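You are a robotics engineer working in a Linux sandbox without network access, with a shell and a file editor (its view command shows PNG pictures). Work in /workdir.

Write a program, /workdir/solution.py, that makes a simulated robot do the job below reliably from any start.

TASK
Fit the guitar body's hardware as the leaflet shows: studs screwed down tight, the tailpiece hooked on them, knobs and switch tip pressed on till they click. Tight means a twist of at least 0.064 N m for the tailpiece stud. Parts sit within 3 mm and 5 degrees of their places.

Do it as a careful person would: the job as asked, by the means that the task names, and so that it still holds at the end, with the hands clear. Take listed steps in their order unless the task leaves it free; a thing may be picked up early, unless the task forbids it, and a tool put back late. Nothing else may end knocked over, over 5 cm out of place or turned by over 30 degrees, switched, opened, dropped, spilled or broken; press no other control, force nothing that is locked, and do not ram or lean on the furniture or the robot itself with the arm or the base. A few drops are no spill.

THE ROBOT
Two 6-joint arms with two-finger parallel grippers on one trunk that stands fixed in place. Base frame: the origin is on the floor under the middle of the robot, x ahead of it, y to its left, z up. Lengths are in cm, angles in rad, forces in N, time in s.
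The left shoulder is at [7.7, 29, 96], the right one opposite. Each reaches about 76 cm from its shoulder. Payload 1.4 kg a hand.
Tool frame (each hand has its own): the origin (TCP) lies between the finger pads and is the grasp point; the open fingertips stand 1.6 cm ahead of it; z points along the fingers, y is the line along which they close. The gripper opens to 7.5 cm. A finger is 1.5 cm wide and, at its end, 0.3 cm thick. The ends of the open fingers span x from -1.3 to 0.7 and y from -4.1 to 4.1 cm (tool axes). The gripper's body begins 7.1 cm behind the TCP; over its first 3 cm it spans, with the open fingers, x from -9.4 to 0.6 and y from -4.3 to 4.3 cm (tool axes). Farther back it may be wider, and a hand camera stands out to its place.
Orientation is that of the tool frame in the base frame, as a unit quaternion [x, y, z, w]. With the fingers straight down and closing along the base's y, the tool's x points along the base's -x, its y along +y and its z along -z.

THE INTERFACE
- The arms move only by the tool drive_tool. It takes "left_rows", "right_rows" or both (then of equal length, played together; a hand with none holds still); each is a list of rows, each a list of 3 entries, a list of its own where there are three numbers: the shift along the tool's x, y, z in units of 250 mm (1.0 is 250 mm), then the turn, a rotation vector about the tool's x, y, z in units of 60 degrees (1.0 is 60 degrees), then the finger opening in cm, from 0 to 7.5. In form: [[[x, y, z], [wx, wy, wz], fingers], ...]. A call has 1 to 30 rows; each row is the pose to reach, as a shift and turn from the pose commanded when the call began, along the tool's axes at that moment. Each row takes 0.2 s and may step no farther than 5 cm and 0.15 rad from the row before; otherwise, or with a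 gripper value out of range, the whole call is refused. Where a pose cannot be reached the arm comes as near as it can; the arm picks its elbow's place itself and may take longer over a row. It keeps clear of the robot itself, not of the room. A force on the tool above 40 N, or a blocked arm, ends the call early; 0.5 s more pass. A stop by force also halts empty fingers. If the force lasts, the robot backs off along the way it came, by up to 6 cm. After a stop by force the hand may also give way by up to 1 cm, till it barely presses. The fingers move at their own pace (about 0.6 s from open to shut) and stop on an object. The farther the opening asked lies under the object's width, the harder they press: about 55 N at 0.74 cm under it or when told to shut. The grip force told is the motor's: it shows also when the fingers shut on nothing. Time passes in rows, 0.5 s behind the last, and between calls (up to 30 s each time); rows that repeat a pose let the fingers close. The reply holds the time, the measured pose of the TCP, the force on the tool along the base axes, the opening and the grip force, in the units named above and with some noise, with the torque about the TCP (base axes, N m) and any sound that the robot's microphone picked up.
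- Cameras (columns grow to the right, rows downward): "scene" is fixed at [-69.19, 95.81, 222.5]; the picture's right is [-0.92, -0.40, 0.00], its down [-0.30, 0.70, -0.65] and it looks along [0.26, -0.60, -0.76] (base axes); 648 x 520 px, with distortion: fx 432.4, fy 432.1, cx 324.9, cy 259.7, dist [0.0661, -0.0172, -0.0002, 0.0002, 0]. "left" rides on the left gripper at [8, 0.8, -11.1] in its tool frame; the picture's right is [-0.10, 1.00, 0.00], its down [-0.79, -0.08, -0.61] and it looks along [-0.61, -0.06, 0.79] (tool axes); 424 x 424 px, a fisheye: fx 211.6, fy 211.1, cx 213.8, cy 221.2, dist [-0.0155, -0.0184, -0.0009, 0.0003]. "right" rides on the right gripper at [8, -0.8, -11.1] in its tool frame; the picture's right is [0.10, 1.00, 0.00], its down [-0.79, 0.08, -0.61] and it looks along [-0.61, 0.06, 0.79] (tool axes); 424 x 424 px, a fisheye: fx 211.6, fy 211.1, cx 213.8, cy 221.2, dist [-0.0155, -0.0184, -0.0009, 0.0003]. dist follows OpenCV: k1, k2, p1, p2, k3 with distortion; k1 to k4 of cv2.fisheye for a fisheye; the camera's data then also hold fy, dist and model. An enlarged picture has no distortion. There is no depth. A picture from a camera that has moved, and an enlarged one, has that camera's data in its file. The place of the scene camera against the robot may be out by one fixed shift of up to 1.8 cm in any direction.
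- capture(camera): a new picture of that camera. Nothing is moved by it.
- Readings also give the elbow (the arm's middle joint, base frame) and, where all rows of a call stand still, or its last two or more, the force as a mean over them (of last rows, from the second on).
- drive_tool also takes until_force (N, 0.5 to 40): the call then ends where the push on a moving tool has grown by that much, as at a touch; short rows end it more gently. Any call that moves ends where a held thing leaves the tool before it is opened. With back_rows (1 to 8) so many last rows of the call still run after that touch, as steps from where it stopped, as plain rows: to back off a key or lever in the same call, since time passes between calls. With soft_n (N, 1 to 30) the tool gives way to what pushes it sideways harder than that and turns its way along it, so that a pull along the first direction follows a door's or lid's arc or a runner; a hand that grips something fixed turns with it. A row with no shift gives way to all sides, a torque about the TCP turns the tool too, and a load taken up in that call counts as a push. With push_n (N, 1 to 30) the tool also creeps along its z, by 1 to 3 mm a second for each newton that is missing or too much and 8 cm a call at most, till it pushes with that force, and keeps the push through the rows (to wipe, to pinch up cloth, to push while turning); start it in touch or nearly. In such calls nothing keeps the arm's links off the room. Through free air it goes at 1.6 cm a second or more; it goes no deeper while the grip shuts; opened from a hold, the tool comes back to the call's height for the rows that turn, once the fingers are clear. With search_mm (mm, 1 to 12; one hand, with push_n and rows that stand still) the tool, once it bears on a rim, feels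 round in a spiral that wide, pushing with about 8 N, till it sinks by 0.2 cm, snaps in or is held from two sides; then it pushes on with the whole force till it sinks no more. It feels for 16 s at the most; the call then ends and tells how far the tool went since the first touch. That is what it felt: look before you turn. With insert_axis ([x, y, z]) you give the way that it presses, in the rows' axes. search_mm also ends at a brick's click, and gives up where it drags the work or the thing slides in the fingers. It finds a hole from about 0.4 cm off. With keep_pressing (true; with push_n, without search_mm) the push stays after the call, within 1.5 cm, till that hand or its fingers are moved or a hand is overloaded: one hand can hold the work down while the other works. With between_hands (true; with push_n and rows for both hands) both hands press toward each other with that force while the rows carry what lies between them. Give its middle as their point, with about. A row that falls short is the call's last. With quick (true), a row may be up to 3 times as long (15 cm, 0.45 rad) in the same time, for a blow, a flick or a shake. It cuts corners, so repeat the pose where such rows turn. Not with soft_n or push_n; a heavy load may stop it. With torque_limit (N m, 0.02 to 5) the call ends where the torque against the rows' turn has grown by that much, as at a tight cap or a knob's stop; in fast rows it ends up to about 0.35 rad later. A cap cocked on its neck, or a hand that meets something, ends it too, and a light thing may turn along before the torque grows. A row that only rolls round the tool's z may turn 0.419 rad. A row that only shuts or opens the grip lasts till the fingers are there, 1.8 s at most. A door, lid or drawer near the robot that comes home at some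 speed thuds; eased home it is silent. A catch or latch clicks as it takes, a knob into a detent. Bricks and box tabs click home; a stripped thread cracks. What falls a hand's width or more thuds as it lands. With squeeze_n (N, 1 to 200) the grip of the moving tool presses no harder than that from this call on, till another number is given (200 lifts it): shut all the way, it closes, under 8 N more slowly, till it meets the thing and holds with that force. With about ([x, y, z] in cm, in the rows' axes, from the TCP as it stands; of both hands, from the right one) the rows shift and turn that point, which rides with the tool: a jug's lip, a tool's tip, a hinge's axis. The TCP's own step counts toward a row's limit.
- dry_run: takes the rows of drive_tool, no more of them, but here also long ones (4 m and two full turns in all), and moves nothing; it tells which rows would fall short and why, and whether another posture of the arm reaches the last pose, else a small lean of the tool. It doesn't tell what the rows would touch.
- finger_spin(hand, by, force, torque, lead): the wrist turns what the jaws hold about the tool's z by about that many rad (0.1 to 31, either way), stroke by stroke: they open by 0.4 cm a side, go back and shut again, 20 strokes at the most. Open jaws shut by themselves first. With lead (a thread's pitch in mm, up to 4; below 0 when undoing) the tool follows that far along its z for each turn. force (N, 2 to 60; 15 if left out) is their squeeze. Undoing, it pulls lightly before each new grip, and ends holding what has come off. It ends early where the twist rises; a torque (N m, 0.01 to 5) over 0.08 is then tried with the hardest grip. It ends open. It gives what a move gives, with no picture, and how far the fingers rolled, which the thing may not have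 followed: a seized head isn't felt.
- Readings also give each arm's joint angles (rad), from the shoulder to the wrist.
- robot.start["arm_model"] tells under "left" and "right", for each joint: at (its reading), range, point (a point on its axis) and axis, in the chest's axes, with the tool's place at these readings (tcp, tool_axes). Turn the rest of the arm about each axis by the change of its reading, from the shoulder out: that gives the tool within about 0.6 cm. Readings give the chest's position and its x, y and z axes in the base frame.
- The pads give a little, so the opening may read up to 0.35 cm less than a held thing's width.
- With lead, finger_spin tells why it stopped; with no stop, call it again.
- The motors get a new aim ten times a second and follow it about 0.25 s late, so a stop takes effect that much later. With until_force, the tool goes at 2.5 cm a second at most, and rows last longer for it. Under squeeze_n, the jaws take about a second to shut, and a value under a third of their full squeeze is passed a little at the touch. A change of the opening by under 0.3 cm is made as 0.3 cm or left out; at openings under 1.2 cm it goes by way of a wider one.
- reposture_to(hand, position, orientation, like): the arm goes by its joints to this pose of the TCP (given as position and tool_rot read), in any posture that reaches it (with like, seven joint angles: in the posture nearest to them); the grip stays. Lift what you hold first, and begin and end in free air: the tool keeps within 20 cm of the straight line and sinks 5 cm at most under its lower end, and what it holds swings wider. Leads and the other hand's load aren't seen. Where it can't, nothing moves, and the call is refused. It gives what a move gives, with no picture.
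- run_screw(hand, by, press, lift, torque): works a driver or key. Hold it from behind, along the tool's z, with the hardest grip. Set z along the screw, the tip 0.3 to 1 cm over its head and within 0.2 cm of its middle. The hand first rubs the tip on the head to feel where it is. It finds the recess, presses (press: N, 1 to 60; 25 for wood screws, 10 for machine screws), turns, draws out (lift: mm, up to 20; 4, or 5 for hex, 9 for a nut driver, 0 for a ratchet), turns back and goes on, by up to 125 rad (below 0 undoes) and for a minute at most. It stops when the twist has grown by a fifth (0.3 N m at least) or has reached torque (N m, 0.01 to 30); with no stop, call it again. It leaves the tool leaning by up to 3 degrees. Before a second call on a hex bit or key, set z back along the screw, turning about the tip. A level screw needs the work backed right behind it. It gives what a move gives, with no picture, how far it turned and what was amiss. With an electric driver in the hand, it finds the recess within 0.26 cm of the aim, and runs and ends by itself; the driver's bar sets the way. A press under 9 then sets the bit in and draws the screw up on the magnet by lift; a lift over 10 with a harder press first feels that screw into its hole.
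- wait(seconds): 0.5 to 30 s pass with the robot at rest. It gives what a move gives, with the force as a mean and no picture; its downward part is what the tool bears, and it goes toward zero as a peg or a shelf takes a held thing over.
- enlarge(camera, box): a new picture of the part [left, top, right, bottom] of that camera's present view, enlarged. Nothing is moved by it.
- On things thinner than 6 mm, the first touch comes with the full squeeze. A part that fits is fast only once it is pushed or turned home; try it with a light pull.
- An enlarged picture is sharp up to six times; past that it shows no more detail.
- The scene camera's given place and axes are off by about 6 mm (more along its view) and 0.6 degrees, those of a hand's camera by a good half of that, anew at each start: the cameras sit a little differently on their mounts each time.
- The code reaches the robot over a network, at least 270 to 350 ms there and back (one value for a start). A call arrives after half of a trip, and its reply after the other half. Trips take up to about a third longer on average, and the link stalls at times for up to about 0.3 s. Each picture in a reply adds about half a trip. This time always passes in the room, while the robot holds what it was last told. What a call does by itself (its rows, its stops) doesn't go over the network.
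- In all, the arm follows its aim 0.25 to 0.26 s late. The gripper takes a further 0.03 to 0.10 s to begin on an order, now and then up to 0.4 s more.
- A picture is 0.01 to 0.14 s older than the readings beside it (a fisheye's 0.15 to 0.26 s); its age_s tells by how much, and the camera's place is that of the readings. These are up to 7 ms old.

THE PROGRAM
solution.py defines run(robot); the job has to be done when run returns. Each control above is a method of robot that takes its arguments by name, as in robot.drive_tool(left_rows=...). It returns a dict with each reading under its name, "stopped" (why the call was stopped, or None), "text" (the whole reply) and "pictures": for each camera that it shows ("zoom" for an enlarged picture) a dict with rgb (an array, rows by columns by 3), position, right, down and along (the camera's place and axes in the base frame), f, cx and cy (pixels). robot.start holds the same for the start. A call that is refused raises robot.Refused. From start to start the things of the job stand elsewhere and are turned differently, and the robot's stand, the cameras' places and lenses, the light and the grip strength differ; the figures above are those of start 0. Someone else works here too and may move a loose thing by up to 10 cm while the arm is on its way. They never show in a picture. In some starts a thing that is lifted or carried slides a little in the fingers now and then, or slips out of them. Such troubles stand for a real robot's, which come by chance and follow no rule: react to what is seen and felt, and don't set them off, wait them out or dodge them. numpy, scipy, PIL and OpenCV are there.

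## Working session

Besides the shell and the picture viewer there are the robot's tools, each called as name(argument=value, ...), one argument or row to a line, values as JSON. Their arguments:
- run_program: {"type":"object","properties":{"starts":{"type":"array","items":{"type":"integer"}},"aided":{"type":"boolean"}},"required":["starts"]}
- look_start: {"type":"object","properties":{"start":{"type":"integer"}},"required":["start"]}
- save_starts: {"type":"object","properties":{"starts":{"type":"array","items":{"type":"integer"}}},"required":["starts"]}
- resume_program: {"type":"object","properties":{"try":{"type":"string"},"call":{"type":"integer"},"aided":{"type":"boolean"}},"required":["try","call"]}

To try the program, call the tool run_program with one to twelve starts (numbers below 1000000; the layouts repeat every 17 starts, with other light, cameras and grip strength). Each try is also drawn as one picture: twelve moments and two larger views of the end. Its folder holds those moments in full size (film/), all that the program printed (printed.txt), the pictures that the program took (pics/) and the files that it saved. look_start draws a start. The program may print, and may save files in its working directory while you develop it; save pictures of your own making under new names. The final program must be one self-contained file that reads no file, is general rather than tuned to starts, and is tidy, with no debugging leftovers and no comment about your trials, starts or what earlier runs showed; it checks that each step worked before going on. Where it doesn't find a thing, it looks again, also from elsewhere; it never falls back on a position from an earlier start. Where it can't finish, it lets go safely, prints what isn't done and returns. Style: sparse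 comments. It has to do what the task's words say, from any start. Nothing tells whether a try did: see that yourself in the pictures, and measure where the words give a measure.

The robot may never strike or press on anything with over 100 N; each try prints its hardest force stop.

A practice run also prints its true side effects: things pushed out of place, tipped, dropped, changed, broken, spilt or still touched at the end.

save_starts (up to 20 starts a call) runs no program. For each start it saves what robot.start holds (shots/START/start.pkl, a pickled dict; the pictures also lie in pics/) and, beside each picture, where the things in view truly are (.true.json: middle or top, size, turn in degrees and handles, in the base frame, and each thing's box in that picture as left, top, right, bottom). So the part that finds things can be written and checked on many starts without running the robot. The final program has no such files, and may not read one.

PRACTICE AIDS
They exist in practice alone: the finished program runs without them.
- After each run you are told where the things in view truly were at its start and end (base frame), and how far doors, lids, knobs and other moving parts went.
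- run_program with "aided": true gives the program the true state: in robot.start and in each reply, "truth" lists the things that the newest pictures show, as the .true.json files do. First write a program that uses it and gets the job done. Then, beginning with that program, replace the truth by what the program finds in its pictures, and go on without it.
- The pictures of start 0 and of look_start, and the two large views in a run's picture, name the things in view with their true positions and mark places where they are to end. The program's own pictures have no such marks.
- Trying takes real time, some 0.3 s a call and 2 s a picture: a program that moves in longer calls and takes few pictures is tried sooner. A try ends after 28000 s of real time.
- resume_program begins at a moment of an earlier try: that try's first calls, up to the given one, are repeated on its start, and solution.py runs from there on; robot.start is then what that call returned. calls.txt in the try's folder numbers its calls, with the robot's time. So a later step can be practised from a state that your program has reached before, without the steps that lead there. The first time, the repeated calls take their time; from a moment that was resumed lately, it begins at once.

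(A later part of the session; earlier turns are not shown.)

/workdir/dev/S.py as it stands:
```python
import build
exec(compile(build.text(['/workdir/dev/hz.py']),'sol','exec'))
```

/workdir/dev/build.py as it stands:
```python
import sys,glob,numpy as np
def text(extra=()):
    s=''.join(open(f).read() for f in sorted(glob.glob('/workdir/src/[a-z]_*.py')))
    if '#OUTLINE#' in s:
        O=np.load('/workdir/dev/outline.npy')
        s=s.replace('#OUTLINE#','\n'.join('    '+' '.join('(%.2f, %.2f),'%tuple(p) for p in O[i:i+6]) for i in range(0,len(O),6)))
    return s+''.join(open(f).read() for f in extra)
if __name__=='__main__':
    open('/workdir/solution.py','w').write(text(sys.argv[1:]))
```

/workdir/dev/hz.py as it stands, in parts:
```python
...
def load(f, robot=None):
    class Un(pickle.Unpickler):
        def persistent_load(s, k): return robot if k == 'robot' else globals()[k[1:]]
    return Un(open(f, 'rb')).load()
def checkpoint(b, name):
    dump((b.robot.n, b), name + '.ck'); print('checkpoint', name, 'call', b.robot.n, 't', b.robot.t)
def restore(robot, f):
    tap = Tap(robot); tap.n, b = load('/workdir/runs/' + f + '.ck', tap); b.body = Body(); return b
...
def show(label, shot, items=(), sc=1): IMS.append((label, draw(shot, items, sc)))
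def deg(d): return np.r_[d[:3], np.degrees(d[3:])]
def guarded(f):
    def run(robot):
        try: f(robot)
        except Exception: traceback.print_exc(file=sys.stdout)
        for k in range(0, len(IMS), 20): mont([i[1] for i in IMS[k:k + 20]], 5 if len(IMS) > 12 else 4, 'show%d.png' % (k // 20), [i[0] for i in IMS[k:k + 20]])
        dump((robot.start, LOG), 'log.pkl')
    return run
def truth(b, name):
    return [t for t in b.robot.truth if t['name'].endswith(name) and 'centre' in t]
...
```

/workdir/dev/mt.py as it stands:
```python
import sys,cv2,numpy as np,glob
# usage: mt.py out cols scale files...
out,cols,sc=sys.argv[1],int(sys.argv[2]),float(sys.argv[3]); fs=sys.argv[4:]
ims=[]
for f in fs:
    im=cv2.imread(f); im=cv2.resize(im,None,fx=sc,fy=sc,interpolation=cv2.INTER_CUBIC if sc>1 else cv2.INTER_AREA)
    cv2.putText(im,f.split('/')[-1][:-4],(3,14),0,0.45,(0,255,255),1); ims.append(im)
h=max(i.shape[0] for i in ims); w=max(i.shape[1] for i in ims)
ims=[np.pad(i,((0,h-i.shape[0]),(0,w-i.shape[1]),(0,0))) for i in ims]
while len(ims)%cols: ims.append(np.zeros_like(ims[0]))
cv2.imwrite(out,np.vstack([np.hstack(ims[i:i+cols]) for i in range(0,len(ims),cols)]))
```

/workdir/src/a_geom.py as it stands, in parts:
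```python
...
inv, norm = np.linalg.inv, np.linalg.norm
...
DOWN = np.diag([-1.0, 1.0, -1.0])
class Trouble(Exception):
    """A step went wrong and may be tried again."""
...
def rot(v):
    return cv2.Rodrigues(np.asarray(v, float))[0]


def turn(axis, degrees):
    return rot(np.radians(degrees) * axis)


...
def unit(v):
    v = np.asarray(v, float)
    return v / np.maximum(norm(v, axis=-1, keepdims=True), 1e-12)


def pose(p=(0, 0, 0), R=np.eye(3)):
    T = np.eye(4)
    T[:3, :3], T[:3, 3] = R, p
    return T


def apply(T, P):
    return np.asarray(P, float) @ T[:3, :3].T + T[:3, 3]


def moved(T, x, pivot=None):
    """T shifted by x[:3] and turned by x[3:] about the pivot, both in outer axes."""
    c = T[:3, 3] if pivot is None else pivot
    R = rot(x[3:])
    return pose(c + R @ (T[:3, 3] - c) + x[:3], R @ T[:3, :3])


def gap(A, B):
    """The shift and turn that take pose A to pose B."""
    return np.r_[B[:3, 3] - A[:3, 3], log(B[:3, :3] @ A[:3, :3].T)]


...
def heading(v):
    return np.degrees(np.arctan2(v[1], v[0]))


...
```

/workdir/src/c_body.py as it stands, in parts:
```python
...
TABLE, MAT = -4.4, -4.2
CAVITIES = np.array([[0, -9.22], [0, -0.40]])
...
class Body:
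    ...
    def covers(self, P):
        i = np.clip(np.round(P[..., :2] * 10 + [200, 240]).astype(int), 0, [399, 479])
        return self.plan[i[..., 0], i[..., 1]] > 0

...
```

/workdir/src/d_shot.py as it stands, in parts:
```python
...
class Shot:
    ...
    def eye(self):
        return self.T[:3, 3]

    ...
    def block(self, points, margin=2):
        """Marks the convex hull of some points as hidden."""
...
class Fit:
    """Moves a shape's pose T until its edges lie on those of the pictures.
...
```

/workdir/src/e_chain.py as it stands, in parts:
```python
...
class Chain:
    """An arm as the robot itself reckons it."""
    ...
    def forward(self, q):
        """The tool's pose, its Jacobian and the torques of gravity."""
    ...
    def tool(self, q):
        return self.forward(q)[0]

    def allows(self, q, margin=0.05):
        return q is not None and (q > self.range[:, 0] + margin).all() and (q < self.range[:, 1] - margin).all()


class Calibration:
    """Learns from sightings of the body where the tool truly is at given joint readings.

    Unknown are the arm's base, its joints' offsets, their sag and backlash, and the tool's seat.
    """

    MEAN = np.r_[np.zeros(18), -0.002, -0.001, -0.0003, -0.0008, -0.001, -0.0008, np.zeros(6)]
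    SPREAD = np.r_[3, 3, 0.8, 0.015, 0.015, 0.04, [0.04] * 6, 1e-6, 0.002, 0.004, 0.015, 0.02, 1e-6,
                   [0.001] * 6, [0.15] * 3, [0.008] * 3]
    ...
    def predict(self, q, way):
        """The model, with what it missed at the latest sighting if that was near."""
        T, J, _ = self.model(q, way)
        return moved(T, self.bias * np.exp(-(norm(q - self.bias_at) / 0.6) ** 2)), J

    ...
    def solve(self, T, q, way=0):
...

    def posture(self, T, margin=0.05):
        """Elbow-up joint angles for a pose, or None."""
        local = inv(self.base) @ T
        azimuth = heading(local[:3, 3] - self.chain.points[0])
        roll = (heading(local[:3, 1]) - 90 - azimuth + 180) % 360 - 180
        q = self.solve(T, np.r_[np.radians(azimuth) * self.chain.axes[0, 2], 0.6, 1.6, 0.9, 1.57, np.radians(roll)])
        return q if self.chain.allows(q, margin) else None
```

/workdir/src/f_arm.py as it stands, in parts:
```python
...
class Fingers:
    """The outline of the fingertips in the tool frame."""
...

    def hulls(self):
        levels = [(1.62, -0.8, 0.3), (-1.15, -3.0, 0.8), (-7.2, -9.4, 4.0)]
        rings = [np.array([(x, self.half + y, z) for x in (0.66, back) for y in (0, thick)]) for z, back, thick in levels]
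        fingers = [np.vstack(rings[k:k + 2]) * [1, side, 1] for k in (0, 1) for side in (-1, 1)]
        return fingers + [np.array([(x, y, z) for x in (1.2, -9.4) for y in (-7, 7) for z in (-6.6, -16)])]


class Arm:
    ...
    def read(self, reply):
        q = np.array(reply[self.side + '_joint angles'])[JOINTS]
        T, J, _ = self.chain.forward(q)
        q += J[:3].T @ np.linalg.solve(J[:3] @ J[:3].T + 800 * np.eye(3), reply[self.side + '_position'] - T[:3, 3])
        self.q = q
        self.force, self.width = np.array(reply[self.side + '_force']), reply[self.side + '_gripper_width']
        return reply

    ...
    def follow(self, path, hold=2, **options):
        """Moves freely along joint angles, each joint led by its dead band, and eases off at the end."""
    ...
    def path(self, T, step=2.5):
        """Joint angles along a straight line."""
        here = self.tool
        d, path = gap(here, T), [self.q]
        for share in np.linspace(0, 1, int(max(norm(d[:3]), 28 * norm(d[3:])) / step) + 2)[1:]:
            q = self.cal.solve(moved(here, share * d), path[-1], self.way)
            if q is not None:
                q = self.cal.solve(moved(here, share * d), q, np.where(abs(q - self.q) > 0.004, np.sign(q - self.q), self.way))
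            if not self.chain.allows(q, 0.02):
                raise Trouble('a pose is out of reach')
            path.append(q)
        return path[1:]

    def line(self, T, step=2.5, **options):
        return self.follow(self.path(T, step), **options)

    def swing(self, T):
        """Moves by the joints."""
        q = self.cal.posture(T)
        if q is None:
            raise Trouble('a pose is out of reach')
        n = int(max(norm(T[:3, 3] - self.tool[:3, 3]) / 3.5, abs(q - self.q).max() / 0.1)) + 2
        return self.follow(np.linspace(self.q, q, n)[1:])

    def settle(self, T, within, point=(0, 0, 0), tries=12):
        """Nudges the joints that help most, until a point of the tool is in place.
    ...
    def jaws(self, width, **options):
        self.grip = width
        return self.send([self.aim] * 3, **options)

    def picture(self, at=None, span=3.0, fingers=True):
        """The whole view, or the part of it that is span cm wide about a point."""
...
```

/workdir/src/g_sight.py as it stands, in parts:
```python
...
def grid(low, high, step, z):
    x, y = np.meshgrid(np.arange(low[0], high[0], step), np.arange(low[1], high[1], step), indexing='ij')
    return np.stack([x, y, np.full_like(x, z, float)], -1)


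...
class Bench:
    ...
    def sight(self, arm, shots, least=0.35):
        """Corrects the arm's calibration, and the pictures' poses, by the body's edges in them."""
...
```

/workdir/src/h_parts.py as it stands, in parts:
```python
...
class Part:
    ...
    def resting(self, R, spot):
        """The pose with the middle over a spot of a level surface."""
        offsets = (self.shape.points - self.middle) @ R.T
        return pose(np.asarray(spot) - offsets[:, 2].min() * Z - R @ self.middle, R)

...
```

View /workdir/runs/015_start1/show0.png

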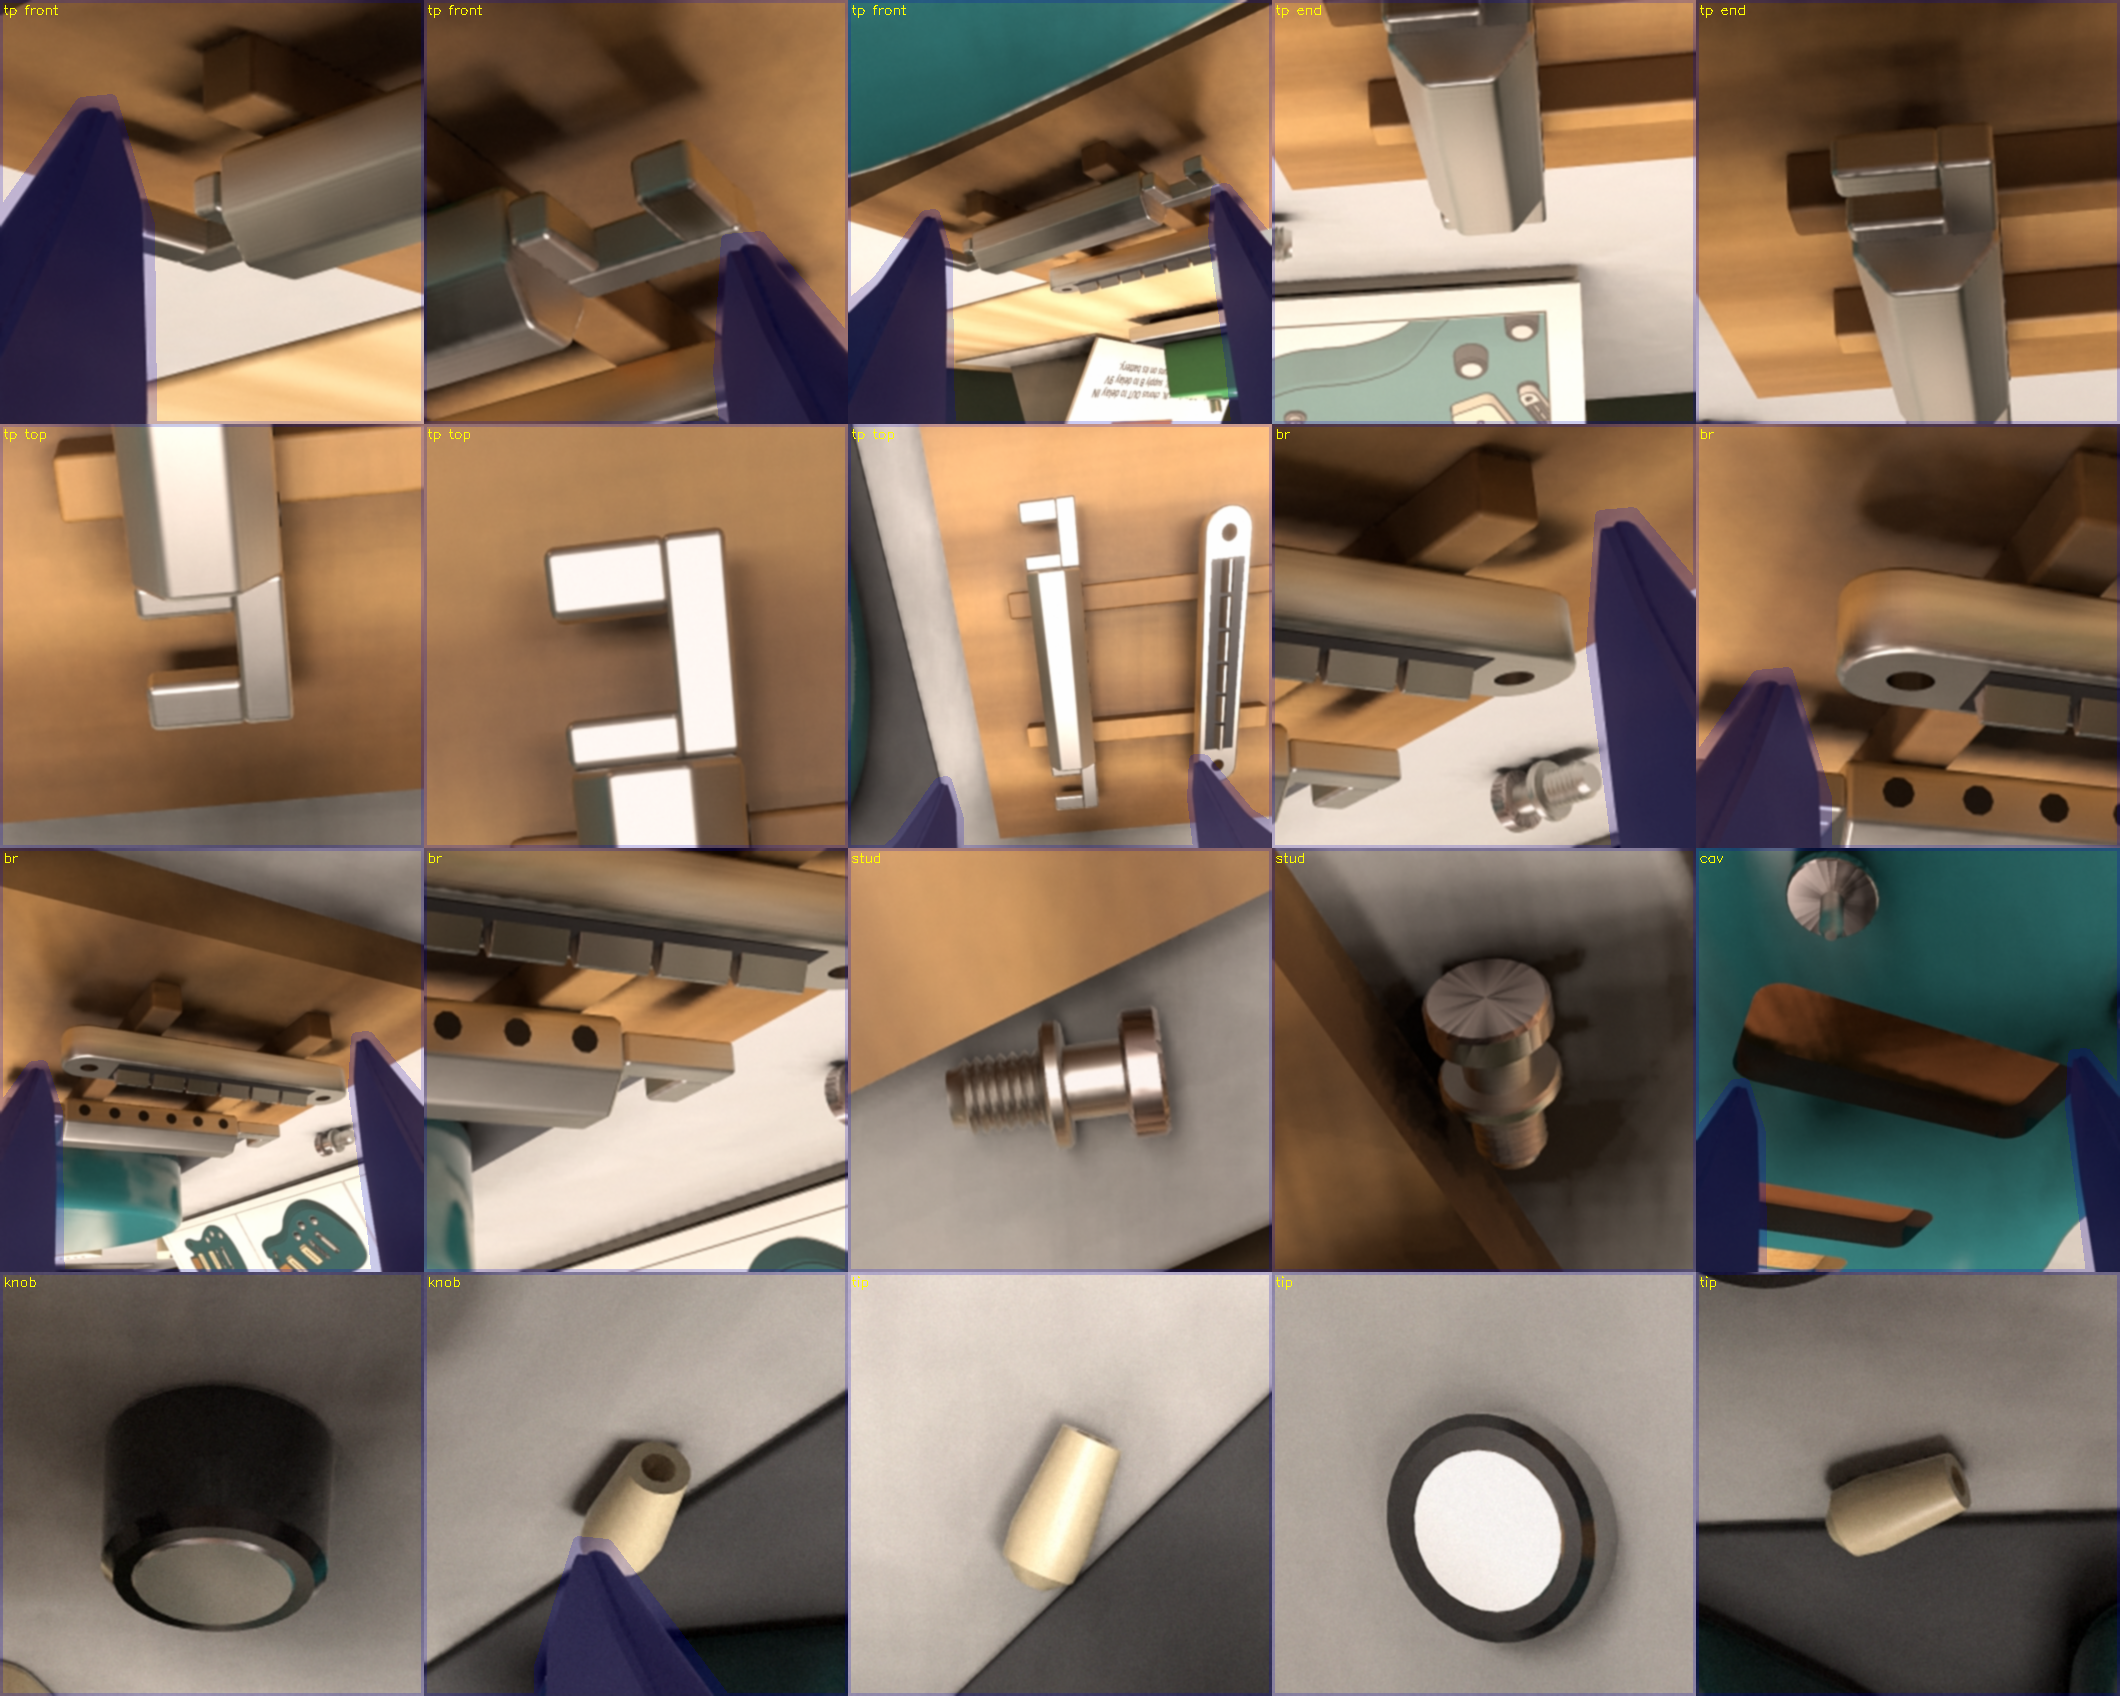

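```bash
cd /workdir; cat runs/015_start1/printed.txt | tail -40; ls runs/015_start1/film; python3 dev/mt.py dev/m.png 2 1.6 start0/pics/000_left.png start0/pics/000_right.png
```

```text
fingers True
fingers True
checkpoint boot call 30 t 58.0
tp front True 0.72 [ 0.009  0.036  0.112 -0.129 -0.093 -0.058]
tp end True 0.71 [-0.129  0.025 -0.109  0.04   0.096 -0.152]
tp top True 0.72 [ 0.039 -0.137  0.039 -0.275  0.023 -0.075]
br True 0.44 [ 0.038  0.01  -0.049 -0.291 -0.105  0.176]
stud False 0.0 [0. 0. 0. 0. 0. 0.]
stud True 0.67 [ 0.128 -0.004 -0.097 -0.088 -0.297 -0.127]
cav True 0.62 [ 0.007  0.053  0.027  0.079 -0.01  -0.021]
knob True 0.62 [-0.013 -0.236  0.276 -0.312  0.202  0.244]
tip True 0.75 [ 0.085  0.098  0.1   -0.266 -0.02   0.017]
tip True 0.68 [ 0.17   0.051 -0.006 -0.004 -0.283 -0.102]
pickup True 0.81 [-0.051 -0.026  0.067  0.071  0.261  0.108]
[{'name': 'switch tip', 'centre': [40.4, -22.8, 74.4], 'size': [1.0, 1.0, 1.8], 'yaw': 96.0, 'tilt': 85, 'foot_top_z': [73.8, 75.1]}]
00_0s.png
01_13s.png
02_30s.png
03_42s.png
04_58s.png
05_72s.png
06_92s.png
07_108s.png
08_128s.png
09_143s.png
10_161s.png
11_171s.png
```

```bash
cd /workdir/dev; python3 -c "
from S import *
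d=pickle.load(open('../shots/1/start.pkl','rb'))
for s in ('left','right'):
    m=d['arm_model'][s]
    c=Chain(m,d['chest position'])
    print(c.zero,c.range)
    # geometry at q=0
    q=np.zeros(6)
    R,t=np.eye(3),np.zeros(3)
    for i in range(6):
        a,p=R@c.axes[i],R@c.points[i]+t
        print(i,a,p)
        R=R@rot(c.axes[i]*(q[i]-c.zero[i])); t=p-R@c.points[i]
    print(pose(t,R)@c.home)
    print('in tool', apply(inv(c.home),c.points), c.axes@c.home[:3,:3])
"

```

```text
[0.73  0.219 1.475 1.443 1.566 0.719] [[-2.583  3.019]
 [-1.536  2.059]
 [ 0.035  3.054]
 [-1.536  1.536]
 [ 0.035  3.107]
 [-2.059  2.059]]
0 [ 0.  0. -1.] [ 5.99 29.99 91.89]
1 [-0.  1.  0.] [ 7.994 29.986 95.98 ]
2 [-0.  1.  0.] [  7.991  29.988 122.382]
3 [-0.  1.  0.] [  1.995  29.989 146.879]
4 [-1. -0. -0.] [ -1.955  29.988 154.279]
5 [-0.  1. -0.] [  1.995  26.458 154.28 ]
[[  1.     -0.      0.      6.394]
 [  0.      0.     -1.     13.361]
 [  0.      1.      0.    154.282]
 [  0.      0.      0.      1.   ]]
in tool [[ 20.327  21.799   8.604]
 [ 18.819  20.447   4.524]
 [ 14.478  16.486 -21.216]
 [ -4.375  -0.028 -24.027]
 [ -7.371  -2.602 -16.627]
 [ -4.398  -0.001 -13.097]] [[ 0.001  0.007  1.   ]
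 [-0.659  0.753 -0.005]
 [-0.659  0.753 -0.005]
 [-0.659  0.753 -0.005]
 [-0.753 -0.659  0.   ]
 [-0.    -0.    -1.   ]]
[0.301 0.263 1.566 1.312 1.562 0.293] [[-2.583  3.019]
 [-1.536  2.059]
 [ 0.035  3.054]
 [-1.536  1.536]
 [ 0.035  3.107]
 [-2.059  2.059]]
0 [0. 0. 1.] [  5.99 -30.01  91.89]
1 [0. 1. 0.] [  7.992 -30.004  95.98 ]
2 [ 0.  1. -0.] [  7.986 -30.008 122.376]
3 [ 0.  1. -0.] [  1.978 -30.003 146.882]
4 [ 1. -0. -0.] [ -1.969 -30.004 154.282]
5 [0. 1. 0.] [  1.982 -26.474 154.289]
[[  1.     -0.      0.      6.38 ]
 [ -0.      0.      1.    -13.373]
 [ -0.     -1.      0.    154.284]
 [  0.      0.      0.      1.   ]]
in tool [[ 28.177 -10.04    5.088]
 [ 26.273  -9.421   0.998]
 [ 19.771  -7.231 -24.491]
 [ -4.379   0.065 -24.031]
 [ -8.176   1.143 -16.632]
 [ -4.396  -0.006 -13.102]] [[ 0.003  0.008 -1.   ]
 [ 0.289  0.957  0.009]
 [ 0.289  0.957  0.009]
 [ 0.289  0.957  0.009]
 [ 0.957 -0.289  0.   ]
 [ 0.     0.     1.   ]]
```

View /workdir/runs/015_start1/film/07_108s.png

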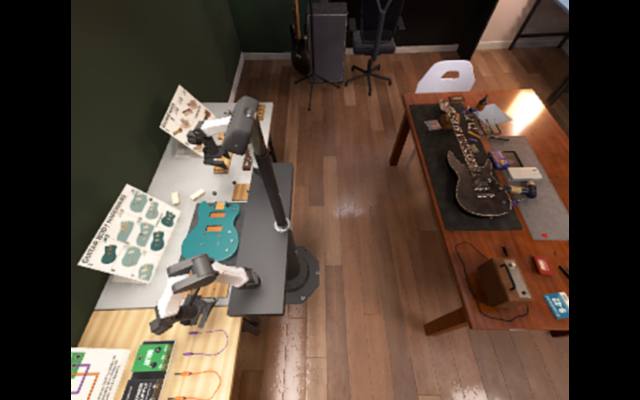

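```bash
cd /workdir; python3 - <<'E'
s=open('src/e_chain.py').read()
old=s[s.index("    def allows(self, q, margin=0.05):"):s.index("class Calibration:")]
new='''    def postures(self, T):
        """Elbow-up joint angles for many poses at once; one out of reach gets a straight elbow."""
        x, z = T[..., :3, 0], T[..., :3, 2]
        wrist = T[..., :3, 3] - 4.4 * x - 16.63 * z - np.r_[self.points[0, :2], self.points[1, 2]]
        out, hand = unit(wrist * [1, 1, 0]), self.axes[0, 2]
        side = np.cross(Z, out)
        pitch = np.arctan2((z * out).sum(-1), z[..., 2]) % (2 * np.pi)
        r, h = (wrist * out).sum(-1) - 2 - 7.4 * np.sin(pitch), wrist[..., 2] - 7.4 * np.cos(pitch)
        bend = np.arccos(np.clip((r * r + h * h - 26.4 ** 2 - 25.22 ** 2) / (2 * 26.4 * 25.22), -1, 1))
        shoulder = np.arctan2(r, h) - np.arctan2(25.22 * np.sin(bend), 26.4 + 25.22 * np.cos(bend))
        elbow, ahead = bend + 0.24, out * np.cos(pitch)[..., None] - Z * np.sin(pitch)[..., None]
        return np.stack([hand * np.arctan2(out[..., 1], out[..., 0]), shoulder, elbow, pitch - shoulder - elbow,
                         np.arccos(np.clip(hand * (z * side).sum(-1), -1, 1)),
                         np.arctan2((T[..., :3, 1] * ahead).sum(-1), (x * ahead).sum(-1))], -1)

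    def room(self, q):
        """How far the joints are from their limits and the elbow from being straight."""
        return np.minimum(np.minimum(q - self.range[:, 0], self.range[:, 1] - q).min(-1), 0.4 * (q[..., 2] - 0.45))


'''
s=s.replace(old,new)
old=s[s.index("    def posture(self, T, margin=0.05):"):]
new='''    def postures(self, T):
        base = moved(self.base, self.x[:6], apply(self.base, self.chain.points[1]))
        return self.chain.postures(inv(base) @ T) - self.x[6:12] - self.x[12:18] * [0, -7, -4, -1, 0, 0]

    def posture(self, T):
        q = self.solve(T, self.postures(T))
        if q is None or self.chain.room(q) < 0.02:
            raise Trouble('a pose is out of reach')
        return q


'''
s=s.replace(old,new)
open('src/e_chain.py','w').write(s)
E
cd dev; python3 -c "
from S import *
b=restore(type('R',(),dict(start={},Refused=Exception))(),'015_start1/boot')
for A in (b.left,b.right):
    c=A.chain
    for k in range(5):
        q=np.r_[np.random.uniform(-1,1),np.random.uniform(.2,1.4),np.random.uniform(.6,2),np.random.uniform(-.5,1.3),np.random.uniform(.8,2.3),np.random.uniform(-2,2)]
        print(c.postures(c.tool(q))-q, A.cal.postures(A.cal.predict(q,0)[0])-q, c.forward(q)[2])
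    print(A.cal.x)
"

```

```text
[ 0. -0. -0.  0.  0.  0.] [ 0.001  0.009  0.006  0.016 -0.002  0.   ] [ 0.    11.684  4.127  0.873 -0.283  0.05 ]
[-0.  0. -0.  0.  0. -0.] [-0.001  0.01  -0.001  0.027  0.003 -0.001] [ 0.    11.64   5.712  1.046  0.289 -0.033]
[-0.     0.    -0.001  0.001  0.    -0.   ] [-0.001  0.002  0.03   0.005 -0.001  0.002] [ 0.    13.895  6.506  1.468 -0.005  0.005]
[-0.  0. -0.  0.  0. -0.] [-0.001  0.006 -0.001  0.014  0.     0.002] [ 0.     7.579  4.989  0.33   0.157 -0.021]
[-0. -0. -0.  0.  0. -0.] [0.002 0.008 0.002 0.016 0.004 0.003] [ 0.    10.454  3.854  0.534  0.091 -0.018]
[ 1.603 -0.767 -0.548  0.003 -0.019 -0.001  0.001 -0.006  0.005  0.052 -0.001  0.033  0.     0.001 -0.     0.011 -0.004 -0.    -0.002 -0.001 -0.    -0.001 -0.001 -0.001
  0.015 -0.012 -0.125  0.001 -0.004 -0.001]
[ 0.     0.    -0.001  0.001  0.    -1.234] [ 0.004  0.005  0.016  0.018  0.005 -1.2  ] [ 0.     6.542  4.718  0.941  0.09  -0.04 ]
[ 0.     0.    -0.     0.     0.     2.836] [-0.003  0.006  0.013  0.027 -0.003  2.868] [0.    8.165 5.519 1.488 0.011 0.066]
[ 0.     0.    -0.    -0.     0.     2.364] [-0.003  0.011  0.003  0.027 -0.002  2.397] [0.    8.507 5.459 1.067 0.121 0.033]
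[-0.     0.    -0.001  0.001  0.    -2.265] [ 0.003  0.019 -0.006  0.028  0.003 -2.239] [ 0.    11.598  4.834  0.385 -0.231  0.005]
[ 0.     0.    -0.001  0.001  0.    -0.678] [ 0.     0.013  0.005  0.026  0.003 -0.646] [ 0.    11.726  5.285  0.811  0.139 -0.026]
[ 0.163 -0.19  -0.222 -0.007 -0.01   0.001 -0.001 -0.014  0.007  0.002 -0.018 -0.016  0.     0.001 -0.     0.014 -0.002 -0.    -0.003 -0.001 -0.001 -0.001 -0.001 -0.
  0.053 -0.004 -0.182  0.003 -0.001 -0.001]
```

```bash
cd /workdir; python3 - <<'E'
s=open('src/e_chain.py').read()
s=s.replace("np.arctan2((T[..., :3, 1] * ahead).sum(-1), (x * ahead).sum(-1))], -1)","-hand * np.arctan2((T[..., :3, 1] * ahead).sum(-1), (x * ahead).sum(-1))], -1)")
s=s.replace("[0, -7, -4, -1, 0, 0]","[0, 10, 5, 1, 0, 0]")
open('src/e_chain.py','w').write(s)
s=open('src/f_arm.py').read()
s=s.replace("if not self.chain.allows(q, 0.02):","if q is None or self.chain.room(q) < 0:")
s=s.replace("""        if q is None:
            raise Trouble('a pose is out of reach')
        n = int(""","        n = int(")
s=s.replace('''    def hulls(self):''','''    def points(self):
        """Points all over the hand, its camera and the wrist."""
        levels = ((1.7, -0.75, 0.3), (0.9, -1.4, 0.45), (0, -2.1, 0.6), (-1.2, -3, 0.8), (-3, -4.8, 1.2), (-5, -7, 1.5))
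        finger = np.array([(x, self.half + y, z) for z, back, thick in levels
                           for x in np.linspace(back, 0.65, 4) for y in (0, thick)])
        body = [(x, y * half, z) for z, half in ((-7.1, 4.5), (-10, 5.5), (-14, 4.5), (-19, 4))
                for x in np.linspace(-9.4, 0.6, 6) for y in np.linspace(-1, 1, 6)]
        camera = [(x, y, z) for x, z in ((4, -10.5), (7, -10), (9.8, -11.8), (10.5, -14)) for y in (-2.5, 0, 2.5)]
        return np.vstack([finger, finger * [1, -1, 1], body, camera])

    def hulls(self):''')
open('src/f_arm.py','w').write(s)
E
cat > src/i_work.py <<'E'
# ---------------------------------------------------------------- moving among the things

def raised(T, height):
    return pose(height * Z) @ T


def hand(point, yaw, tilt, depth, roll=0):
    """The tool pose that has the pads on a point and the fingertips depth cm under it.

    With a tilt below zero the fingers point along the heading yaw, above zero against it.
    """
    R = turn(Z, yaw) @ turn(X, roll) @ turn(Y, tilt) @ DOWN
    corner = [np.interp(tilt, [-25, 0, 25], [0.65, -0.05, -0.75]), 0, 1.7]
    lowest = min((R @ [x, 0, 1.7])[2] for x in (0.65, -0.75))
    offset = R @ corner
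    return pose(np.asarray(point) - [offset[0], offset[1], lowest + depth], R)


class Thing:
    def __init__(self, part, T):
        self.part, self.T = part, T

    @property
    def centre(self):
        return self.part.centre(self.T)


class Relief:
    """A height map of the bench."""

    LOW, STEP = np.array([-50, -80]), 0.2

    def __init__(self, body, solids):
        P = grid(self.LOW, -self.LOW, self.STEP, 0)
        self.height = np.where(body.covers(P), 0, np.where((abs(P[..., :2]) < [16, 20]).all(-1), MAT, TABLE))
        for points in [shape.points + np.r_[at, 0] for at, shape in body.fittings] + solids:
            for z in np.unique(np.round(points[:, 2], 1)):
                hull = cv2.convexHull(self.cell(points[points[:, 2] > z - 0.06])[:, ::-1].astype(np.int32))
                x, y, w, h = cv2.boundingRect(hull)
                part = self.height[y:y + h, x:x + w]
                mask = cv2.fillConvexPoly(np.zeros((h, w), np.uint8), hull - [x, y], 1) > 0
                part[mask] = np.maximum(part[mask], z)

    def cell(self, P):
        return np.clip(np.round((P[..., :2] - self.LOW) / self.STEP).astype(int), 0, np.array(self.height.shape) - 1)

    def grown(self, cm):
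        n = 2 * round(cm / self.STEP) + 1
        other = copy.copy(self)
        other.height = cv2.dilate(self.height, cv2.getStructuringElement(cv2.MORPH_ELLIPSE, (n, n)))
        return other

    def at(self, P):
        i = self.cell(P)
        return self.height[i[..., 0], i[..., 1]]

    def clearance(self, T, points):
        P = points @ np.swapaxes(T[..., :3, :3], -1, -2) + T[..., None, :3, 3]
        return P[..., 2] - self.at(P)


def spread(T, deviations):
    """A covariance in outer axes from deviations (cm, degrees) along the axes of a pose."""
    R = np.kron(np.eye(2), T[:3, :3])
    return R @ np.diag(np.r_[deviations[:3], np.radians(deviations[3:])] ** 2) @ R.T


class Work(Bench):
    things, boards = (), ()

    def relief(self, but=None):
        return Relief(self.body, list(self.boards) + [apply(t.T, t.part.shape.points) for t in self.things if t is not but])

    def travel(self, arm, T, held=None, margin=1.5):
        """Moves by the joints, lifting the shoulder as far as it takes to pass over everything."""
        q, relief, points = arm.cal.posture(T), self.relief(held).grown(1.2), Fingers(arm.width).points()
        if held:
            points = np.vstack([points, apply(held.G, held.part.shape.points)])
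        n = int(max(norm(T[:3, 3] - arm.tool[:3, 3]) / 3, abs(q - arm.q).max() / 0.1)) + 2
        path, lift, up = np.linspace(arm.q, q, n), np.zeros(n), -np.eye(6)[1]
        for _ in range(12):
            poses = np.array([arm.cal.predict(p, 0)[0] for p in path + np.outer(lift, up)])
            lack = margin - relief.clearance(poses, points).min(1)
            if lack.max() < 0.2:
                break
            lift += np.clip(lack, 0, 3) / 35
        lift = np.maximum(lift, np.maximum(np.r_[lift[1:], 0], np.r_[0, lift[:-1]]))
        lift = np.minimum(np.maximum.accumulate(lift), np.maximum.accumulate(lift[::-1])[::-1])
        arm.follow(np.vstack([(path + np.outer(lift, up))[int(lift[0] == 0):], q]))

    def view(self, arm, *targets):
        """The whole view and close-ups of (point, span), with their poses put right by the body."""
        shots = [arm.picture()] + [arm.picture(point, span) for point, span in targets]
        self.sighted = self.sight(arm, shots)
        return shots

    def refit(self, thing, shots, deviations, axes=np.eye(4)):
        reach = np.clip(2 * max(deviations[:3]), 0.15, 0.8)
        fit = Fit(thing.part.shape, thing.T, shots, spread(axes, deviations), np.geomspace(reach, 0.05, 6), thing.centre)
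        return fit


E
cat >> dev/hz.py <<'E'
def work(b):
    b.__class__ = Work
    if not b.things: b.things = []
    return b
def tr(b, name, near=None):
    ts = truth(b, name)
    if near is not None: ts = sorted(ts, key=lambda t: norm((np.array(t['centre']) - b.B - near)[:2]))[:1]
    return [(np.round(np.array(t['centre']) - b.B, 2).tolist(), t['yaw'], t['tilt']) for t in ts]
def box(c, size, yaw, z0, z1):
    return apply(pose([c[0], c[1], 0], turn(Z, yaw)), block([-size[0] / 2, -size[1] / 2, z0], [size[0] / 2, size[1] / 2, z1]).points)
def scene1(b):
    B = b.B; o = lambda x, y, z: np.array([x, y, z]) - B
    def th(part, R, x, y, z): t = Thing(part, part.resting(R, o(x, y, z))); b.things.append(t); return t
    lie = lambda h, t=90: turn(Z, h) @ turn(Y, t)
    b.things = []
    b.pu = [th(PICKUP, turn(Z, 47), 50.7, -27.2, 74), th(PICKUP, turn(Z, -69), 63.1, -24.6, 74)]
    b.st = [th(STUD, lie(161), 26.8, 34.4, 74), th(STUD, lie(78), 54.8, 18.3, 74)]
    b.tp = th(TAILPIECE, np.eye(3), 41.5, 24.1, 76.3); b.br = th(BRIDGE, np.eye(3), 41.5, 29.5, 76.3)
    b.kn = [th(KNOB, np.eye(3), 41.1, -28.6, 74), th(KNOB, np.eye(3), 20.1, -29.7, 75), th(KNOB, lie(-90, 40), 30, -36.2, 74)]
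    b.tip = th(TIP, lie(22, 84.5), 40.4, -22.8, 74)
    b.boards = [box(o(35, 27, 0), (27, 13), 0, TABLE, -3.4), box(o(23.4, -29.4, 0), (12.5, 12.5), 1, TABLE, -3.4)]
def look(b, A, th, dev, tag, axes=None, span=None, extra=(), upd=True):
    c = th.centre; span = span or th.part.shape.span * 1.2 + 1
    s = b.view(A, (c, span), *extra)
    if getattr(th, 'G', None) is not None: th.T = A.tool @ th.G
    f = b.refit(th, s[1:], dev, np.eye(4) if axes is None else A.tool)
    print(tag, 'sight', b.sighted, round(b.last[0].support, 2), deg(b.last[0].x), '| fit', round(f.support, 2), deg(f.x), '| at', f.T[:3, 3], 'z', f.T[:3, 2], 'h %.1f' % heading(f.T[:3, 0]))
    if upd:
        th.T = f.T
        if getattr(th, 'G', None) is not None: th.G = inv(A.tool) @ f.T
    for x in s[1:]: show(tag, x, [(th.part.shape, f.T), (b.body, np.eye(4))])
    VIEWS.append((tag, s, th.part.name, f.T, A.tool, A.width))
    return f
VIEWS = []
REST = [.3, .3, .03, .3, .3, 4]
E
sed -i "s/        dump((robot.start, LOG), 'log.pkl')/        dump((robot.start, LOG), 'log.pkl'); dump(VIEWS, 'views.pkl')/" dev/hz.py
cat > dev/e11.py <<'E'
@guarded
def run(robot):
    b=work(restore(robot,'015_start1/boot')); L,R=b.left,b.right; scene1(b)
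    b.travel(L,pose([-8,35,14],DOWN))
    th=b.pu[0]; A=R
    def grip(): return hand(apply(th.T,[0,0,2.23]),heading(th.T[:3,0]),-22,1.1)
    A.jaws(5.5)
    b.travel(A,raised(grip(),3.5)); look(b,A,th,REST,'hover')
    A.line(grip()); A.settle(grip(),[.1,.1,.06,.5,.5,1]); look(b,A,th,REST,'down')
    r=A.jaws(0,squeeze_n=20); print(A.width,r['right_grip_force']); look(b,A,th,[.1,.1,.03,.5,.5,2],'shut')
    th.G=inv(A.tool)@th.T
    A.line(raised(A.tool,2))
    goal=pose(np.r_[CAVITIES[0],0])
    b.travel(A,raised(goal,2)@inv(th.G),th); look(b,A,th,[.1,.03,.05,.3,1,.3],'over',1)
    print(tr(b,'pickup',th.centre))
    T=raised(goal,.4)@inv(th.G); A.line(T); print(A.settle(T,[.03,.03,.1,.5,.5,.3],th.G[:3,3])); look(b,A,th,[.05,.03,.05,.3,.5,.3],'near',1)
    T=raised(goal,.3)@inv(th.G); print(A.settle(T,[.03,.03,.1,.5,.5,.3],th.G[:3,3])); look(b,A,th,[.05,.03,.05,.3,.5,.3],'near2',1)
    checkpoint(b,'near')
    for z in (0,-.3,-.6,-.9):
        A.line(raised(goal,z)@inv(th.G)); print(z,deg(gap(goal,A.tool@th.G)),A.force)
    look(b,A,th,[.05,.03,.05,.3,.5,.3],'in',1)
    A.jaws(4.6); th.G=None; A.line(raised(A.tool,2.5)); look(b,A,th,[.1,.1,.3,1,1,1],'free'); print(tr(b,'pickup',th.centre))
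    checkpoint(b,'done')
E
python3 dev/build.py dev/hz.py dev/e11.py; python3 -c "import solution"
```

```text
(no output)
```

resume_program(
  try="015_start1",
  call=30,
  aided=true,
)

```text
start 1: the program ran to its end; ended at 128 s after 47 calls; force stops 0; side effects: none; picture: runs/016_start1/film.png
truly, at the start (base frame, cm): soapbar pickup middle [63.1, -24.6, 75.1], turned 21.0 degrees; soapbar pickup middle [50.7, -27.2, 75.1], turned 137.0 degrees; tailpiece middle [41.5, 24.1, 77.0], turned -90.0 degrees; bridge middle [41.5, 29.5, 76.9], turned -90.0 degrees; tailpiece stud middle [26.8, 34.4, 74.6], turned -17.0 degrees; tailpiece stud middle [54.8, 18.3, 74.6], turned 78.0 degrees; control knob middle [20.1, -29.7, 75.8], turned -39.0 degrees; control knob middle [30.0, -36.2, 75.4], turned 64.0 degrees; control knob middle [41.1, -28.6, 74.8], turned -173.0 degrees; switch tip middle [40.4, -22.8, 74.4], turned 96.0 degrees; knob board middle [23.4, -29.4, 74.8], turned -89.0 degrees; guitar body middle [34.5, -2.0, 77.3], turned -90.0 degrees; parts board middle [35.0, 27.0, 75.1], turned -90.0 degrees; leaflet middle [69.3, 4.1, 87.3], turned -94.0 degrees
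truly, at the end (base frame, cm): soapbar pickup middle [63.1, -24.6, 75.1], turned 21.0 degrees; soapbar pickup middle [34.5, -11.2, 78.3], turned 91.0 degrees; tailpiece middle [41.5, 24.1, 77.0], turned -90.0 degrees; bridge middle [41.5, 29.5, 76.9], turned -90.0 degrees; tailpiece stud middle [26.8, 34.4, 74.6], turned -17.0 degrees; control knob middle [20.1, -29.7, 75.8], turned -39.0 degrees; control knob middle [30.0, -36.2, 75.4], turned 64.0 degrees; control knob middle [41.1, -28.6, 74.8], turned -173.0 degrees; switch tip middle [40.4, -22.8, 74.4], turned 96.0 degrees; guitar body middle [34.5, -2.0, 77.3], turned -90.0 degrees; parts board middle [35.0, 27.0, 75.1], turned -90.0 degrees; knob board middle [23.4, -29.4, 74.8], turned -89.0 degrees; purple power plug middle [33.5, 48.5, 74.6], turned -90.0 degrees; purple power lead middle [23.7, 52.5, 74.3]; purple power plug middle [33.5, 56.5, 74.6], turned -90.0 degrees; orange patch plug middle [33.6, 63.5, 74.7], turned -90.0 degrees
hover sight True 0.58 [-0.037 -0.195  0.316 -0.255 -0.149 -0.117] | fit 0.58 [ 0.067  0.184  0.007  0.005 -0.353  0.08 ] | at [ 16.274 -25.066  -4.393] z [-0.006 -0.     1.   ] h 47.1
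down sight True 0.61 [-0.019 -0.131  0.038  0.132  0.117 -0.15 ] | fit 0.72 [-0.032  0.015  0.032 -0.318  0.152 -0.44 ] | at [ 16.238 -25.057  -4.361] z [-0.003  0.005  1.   ] h 46.6
3.48 18.7
shut sight True 0.6 [-0.018 -0.074  0.042 -0.107  0.044  0.018] | fit 0.75 [-0.009  0.01   0.014 -0.027  0.039 -0.187] | at [ 16.229 -25.047  -4.348] z [-0.003  0.006  1.   ] h 46.5
over sight True 0.61 [ 0.026  0.104 -0.001 -0.215 -0.022  0.052] | fit 0.0 [0. 0. 0. 0. 0. 0.] | at [-0.206 -9.4    1.779] z [ 0.011 -0.001  1.   ] h -0.1
[([-0.1, -9.35, 2.8], 91.0, 1)]
True
near sight True 0.58 [ 0.014  0.003  0.024  0.015  0.205 -0.026] | fit 0.73 [-0.001 -0.01   0.002  0.022 -0.871 -0.128] | at [ 0.005 -9.238  0.308] z [-0.015  0.001  1.   ] h -0.0
False
near2 sight True 0.58 [-0.011 -0.015 -0.012 -0.031  0.07  -0.034] | fit 0.72 [ 0.002  0.005 -0.002  0.053 -0.05   0.063] | at [-0.    -9.186  0.331] z [-0.021  0.     1.   ] h -0.1
checkpoint near call 67 t 113.7
0 [-0.177 -0.08  -0.209 -0.328  0.452 -0.006] [-3.4 -1.1 -2. ]
-0.3 [-0.146 -0.045 -0.242 -0.161  0.375 -0.008] [0.7 1.9 0.3]
-0.6 [-0.095 -0.093 -0.572 -0.259  0.208 -0.071] [0.7 2.5 1. ]
-0.9 [-0.112 -0.055 -0.903 -0.129  0.158 -0.023] [1.1 2.  1.6]
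in sight True 0.6 [-0.002  0.022  0.003  0.048  0.02   0.004] | fit 0.7 [ 0.006  0.025  0.022  0.071 -0.376  0.497] | at [-0.099 -9.272 -0.881] z [-0.004  0.002  1.   ] h 0.5
free sight True 0.57 [-0.038 -0.064 -0.016 -0.027  0.142 -0.104] | fit 0.78 [ 0.01   0.032 -0.151  0.225  0.119  0.051] | at [-0.091 -9.236 -1.032] z [-0.002 -0.002  1.   ] h 0.5
[([0.0, -9.25, -0.1], 91.0, 0)]
checkpoint done call 77 t 126.8
```

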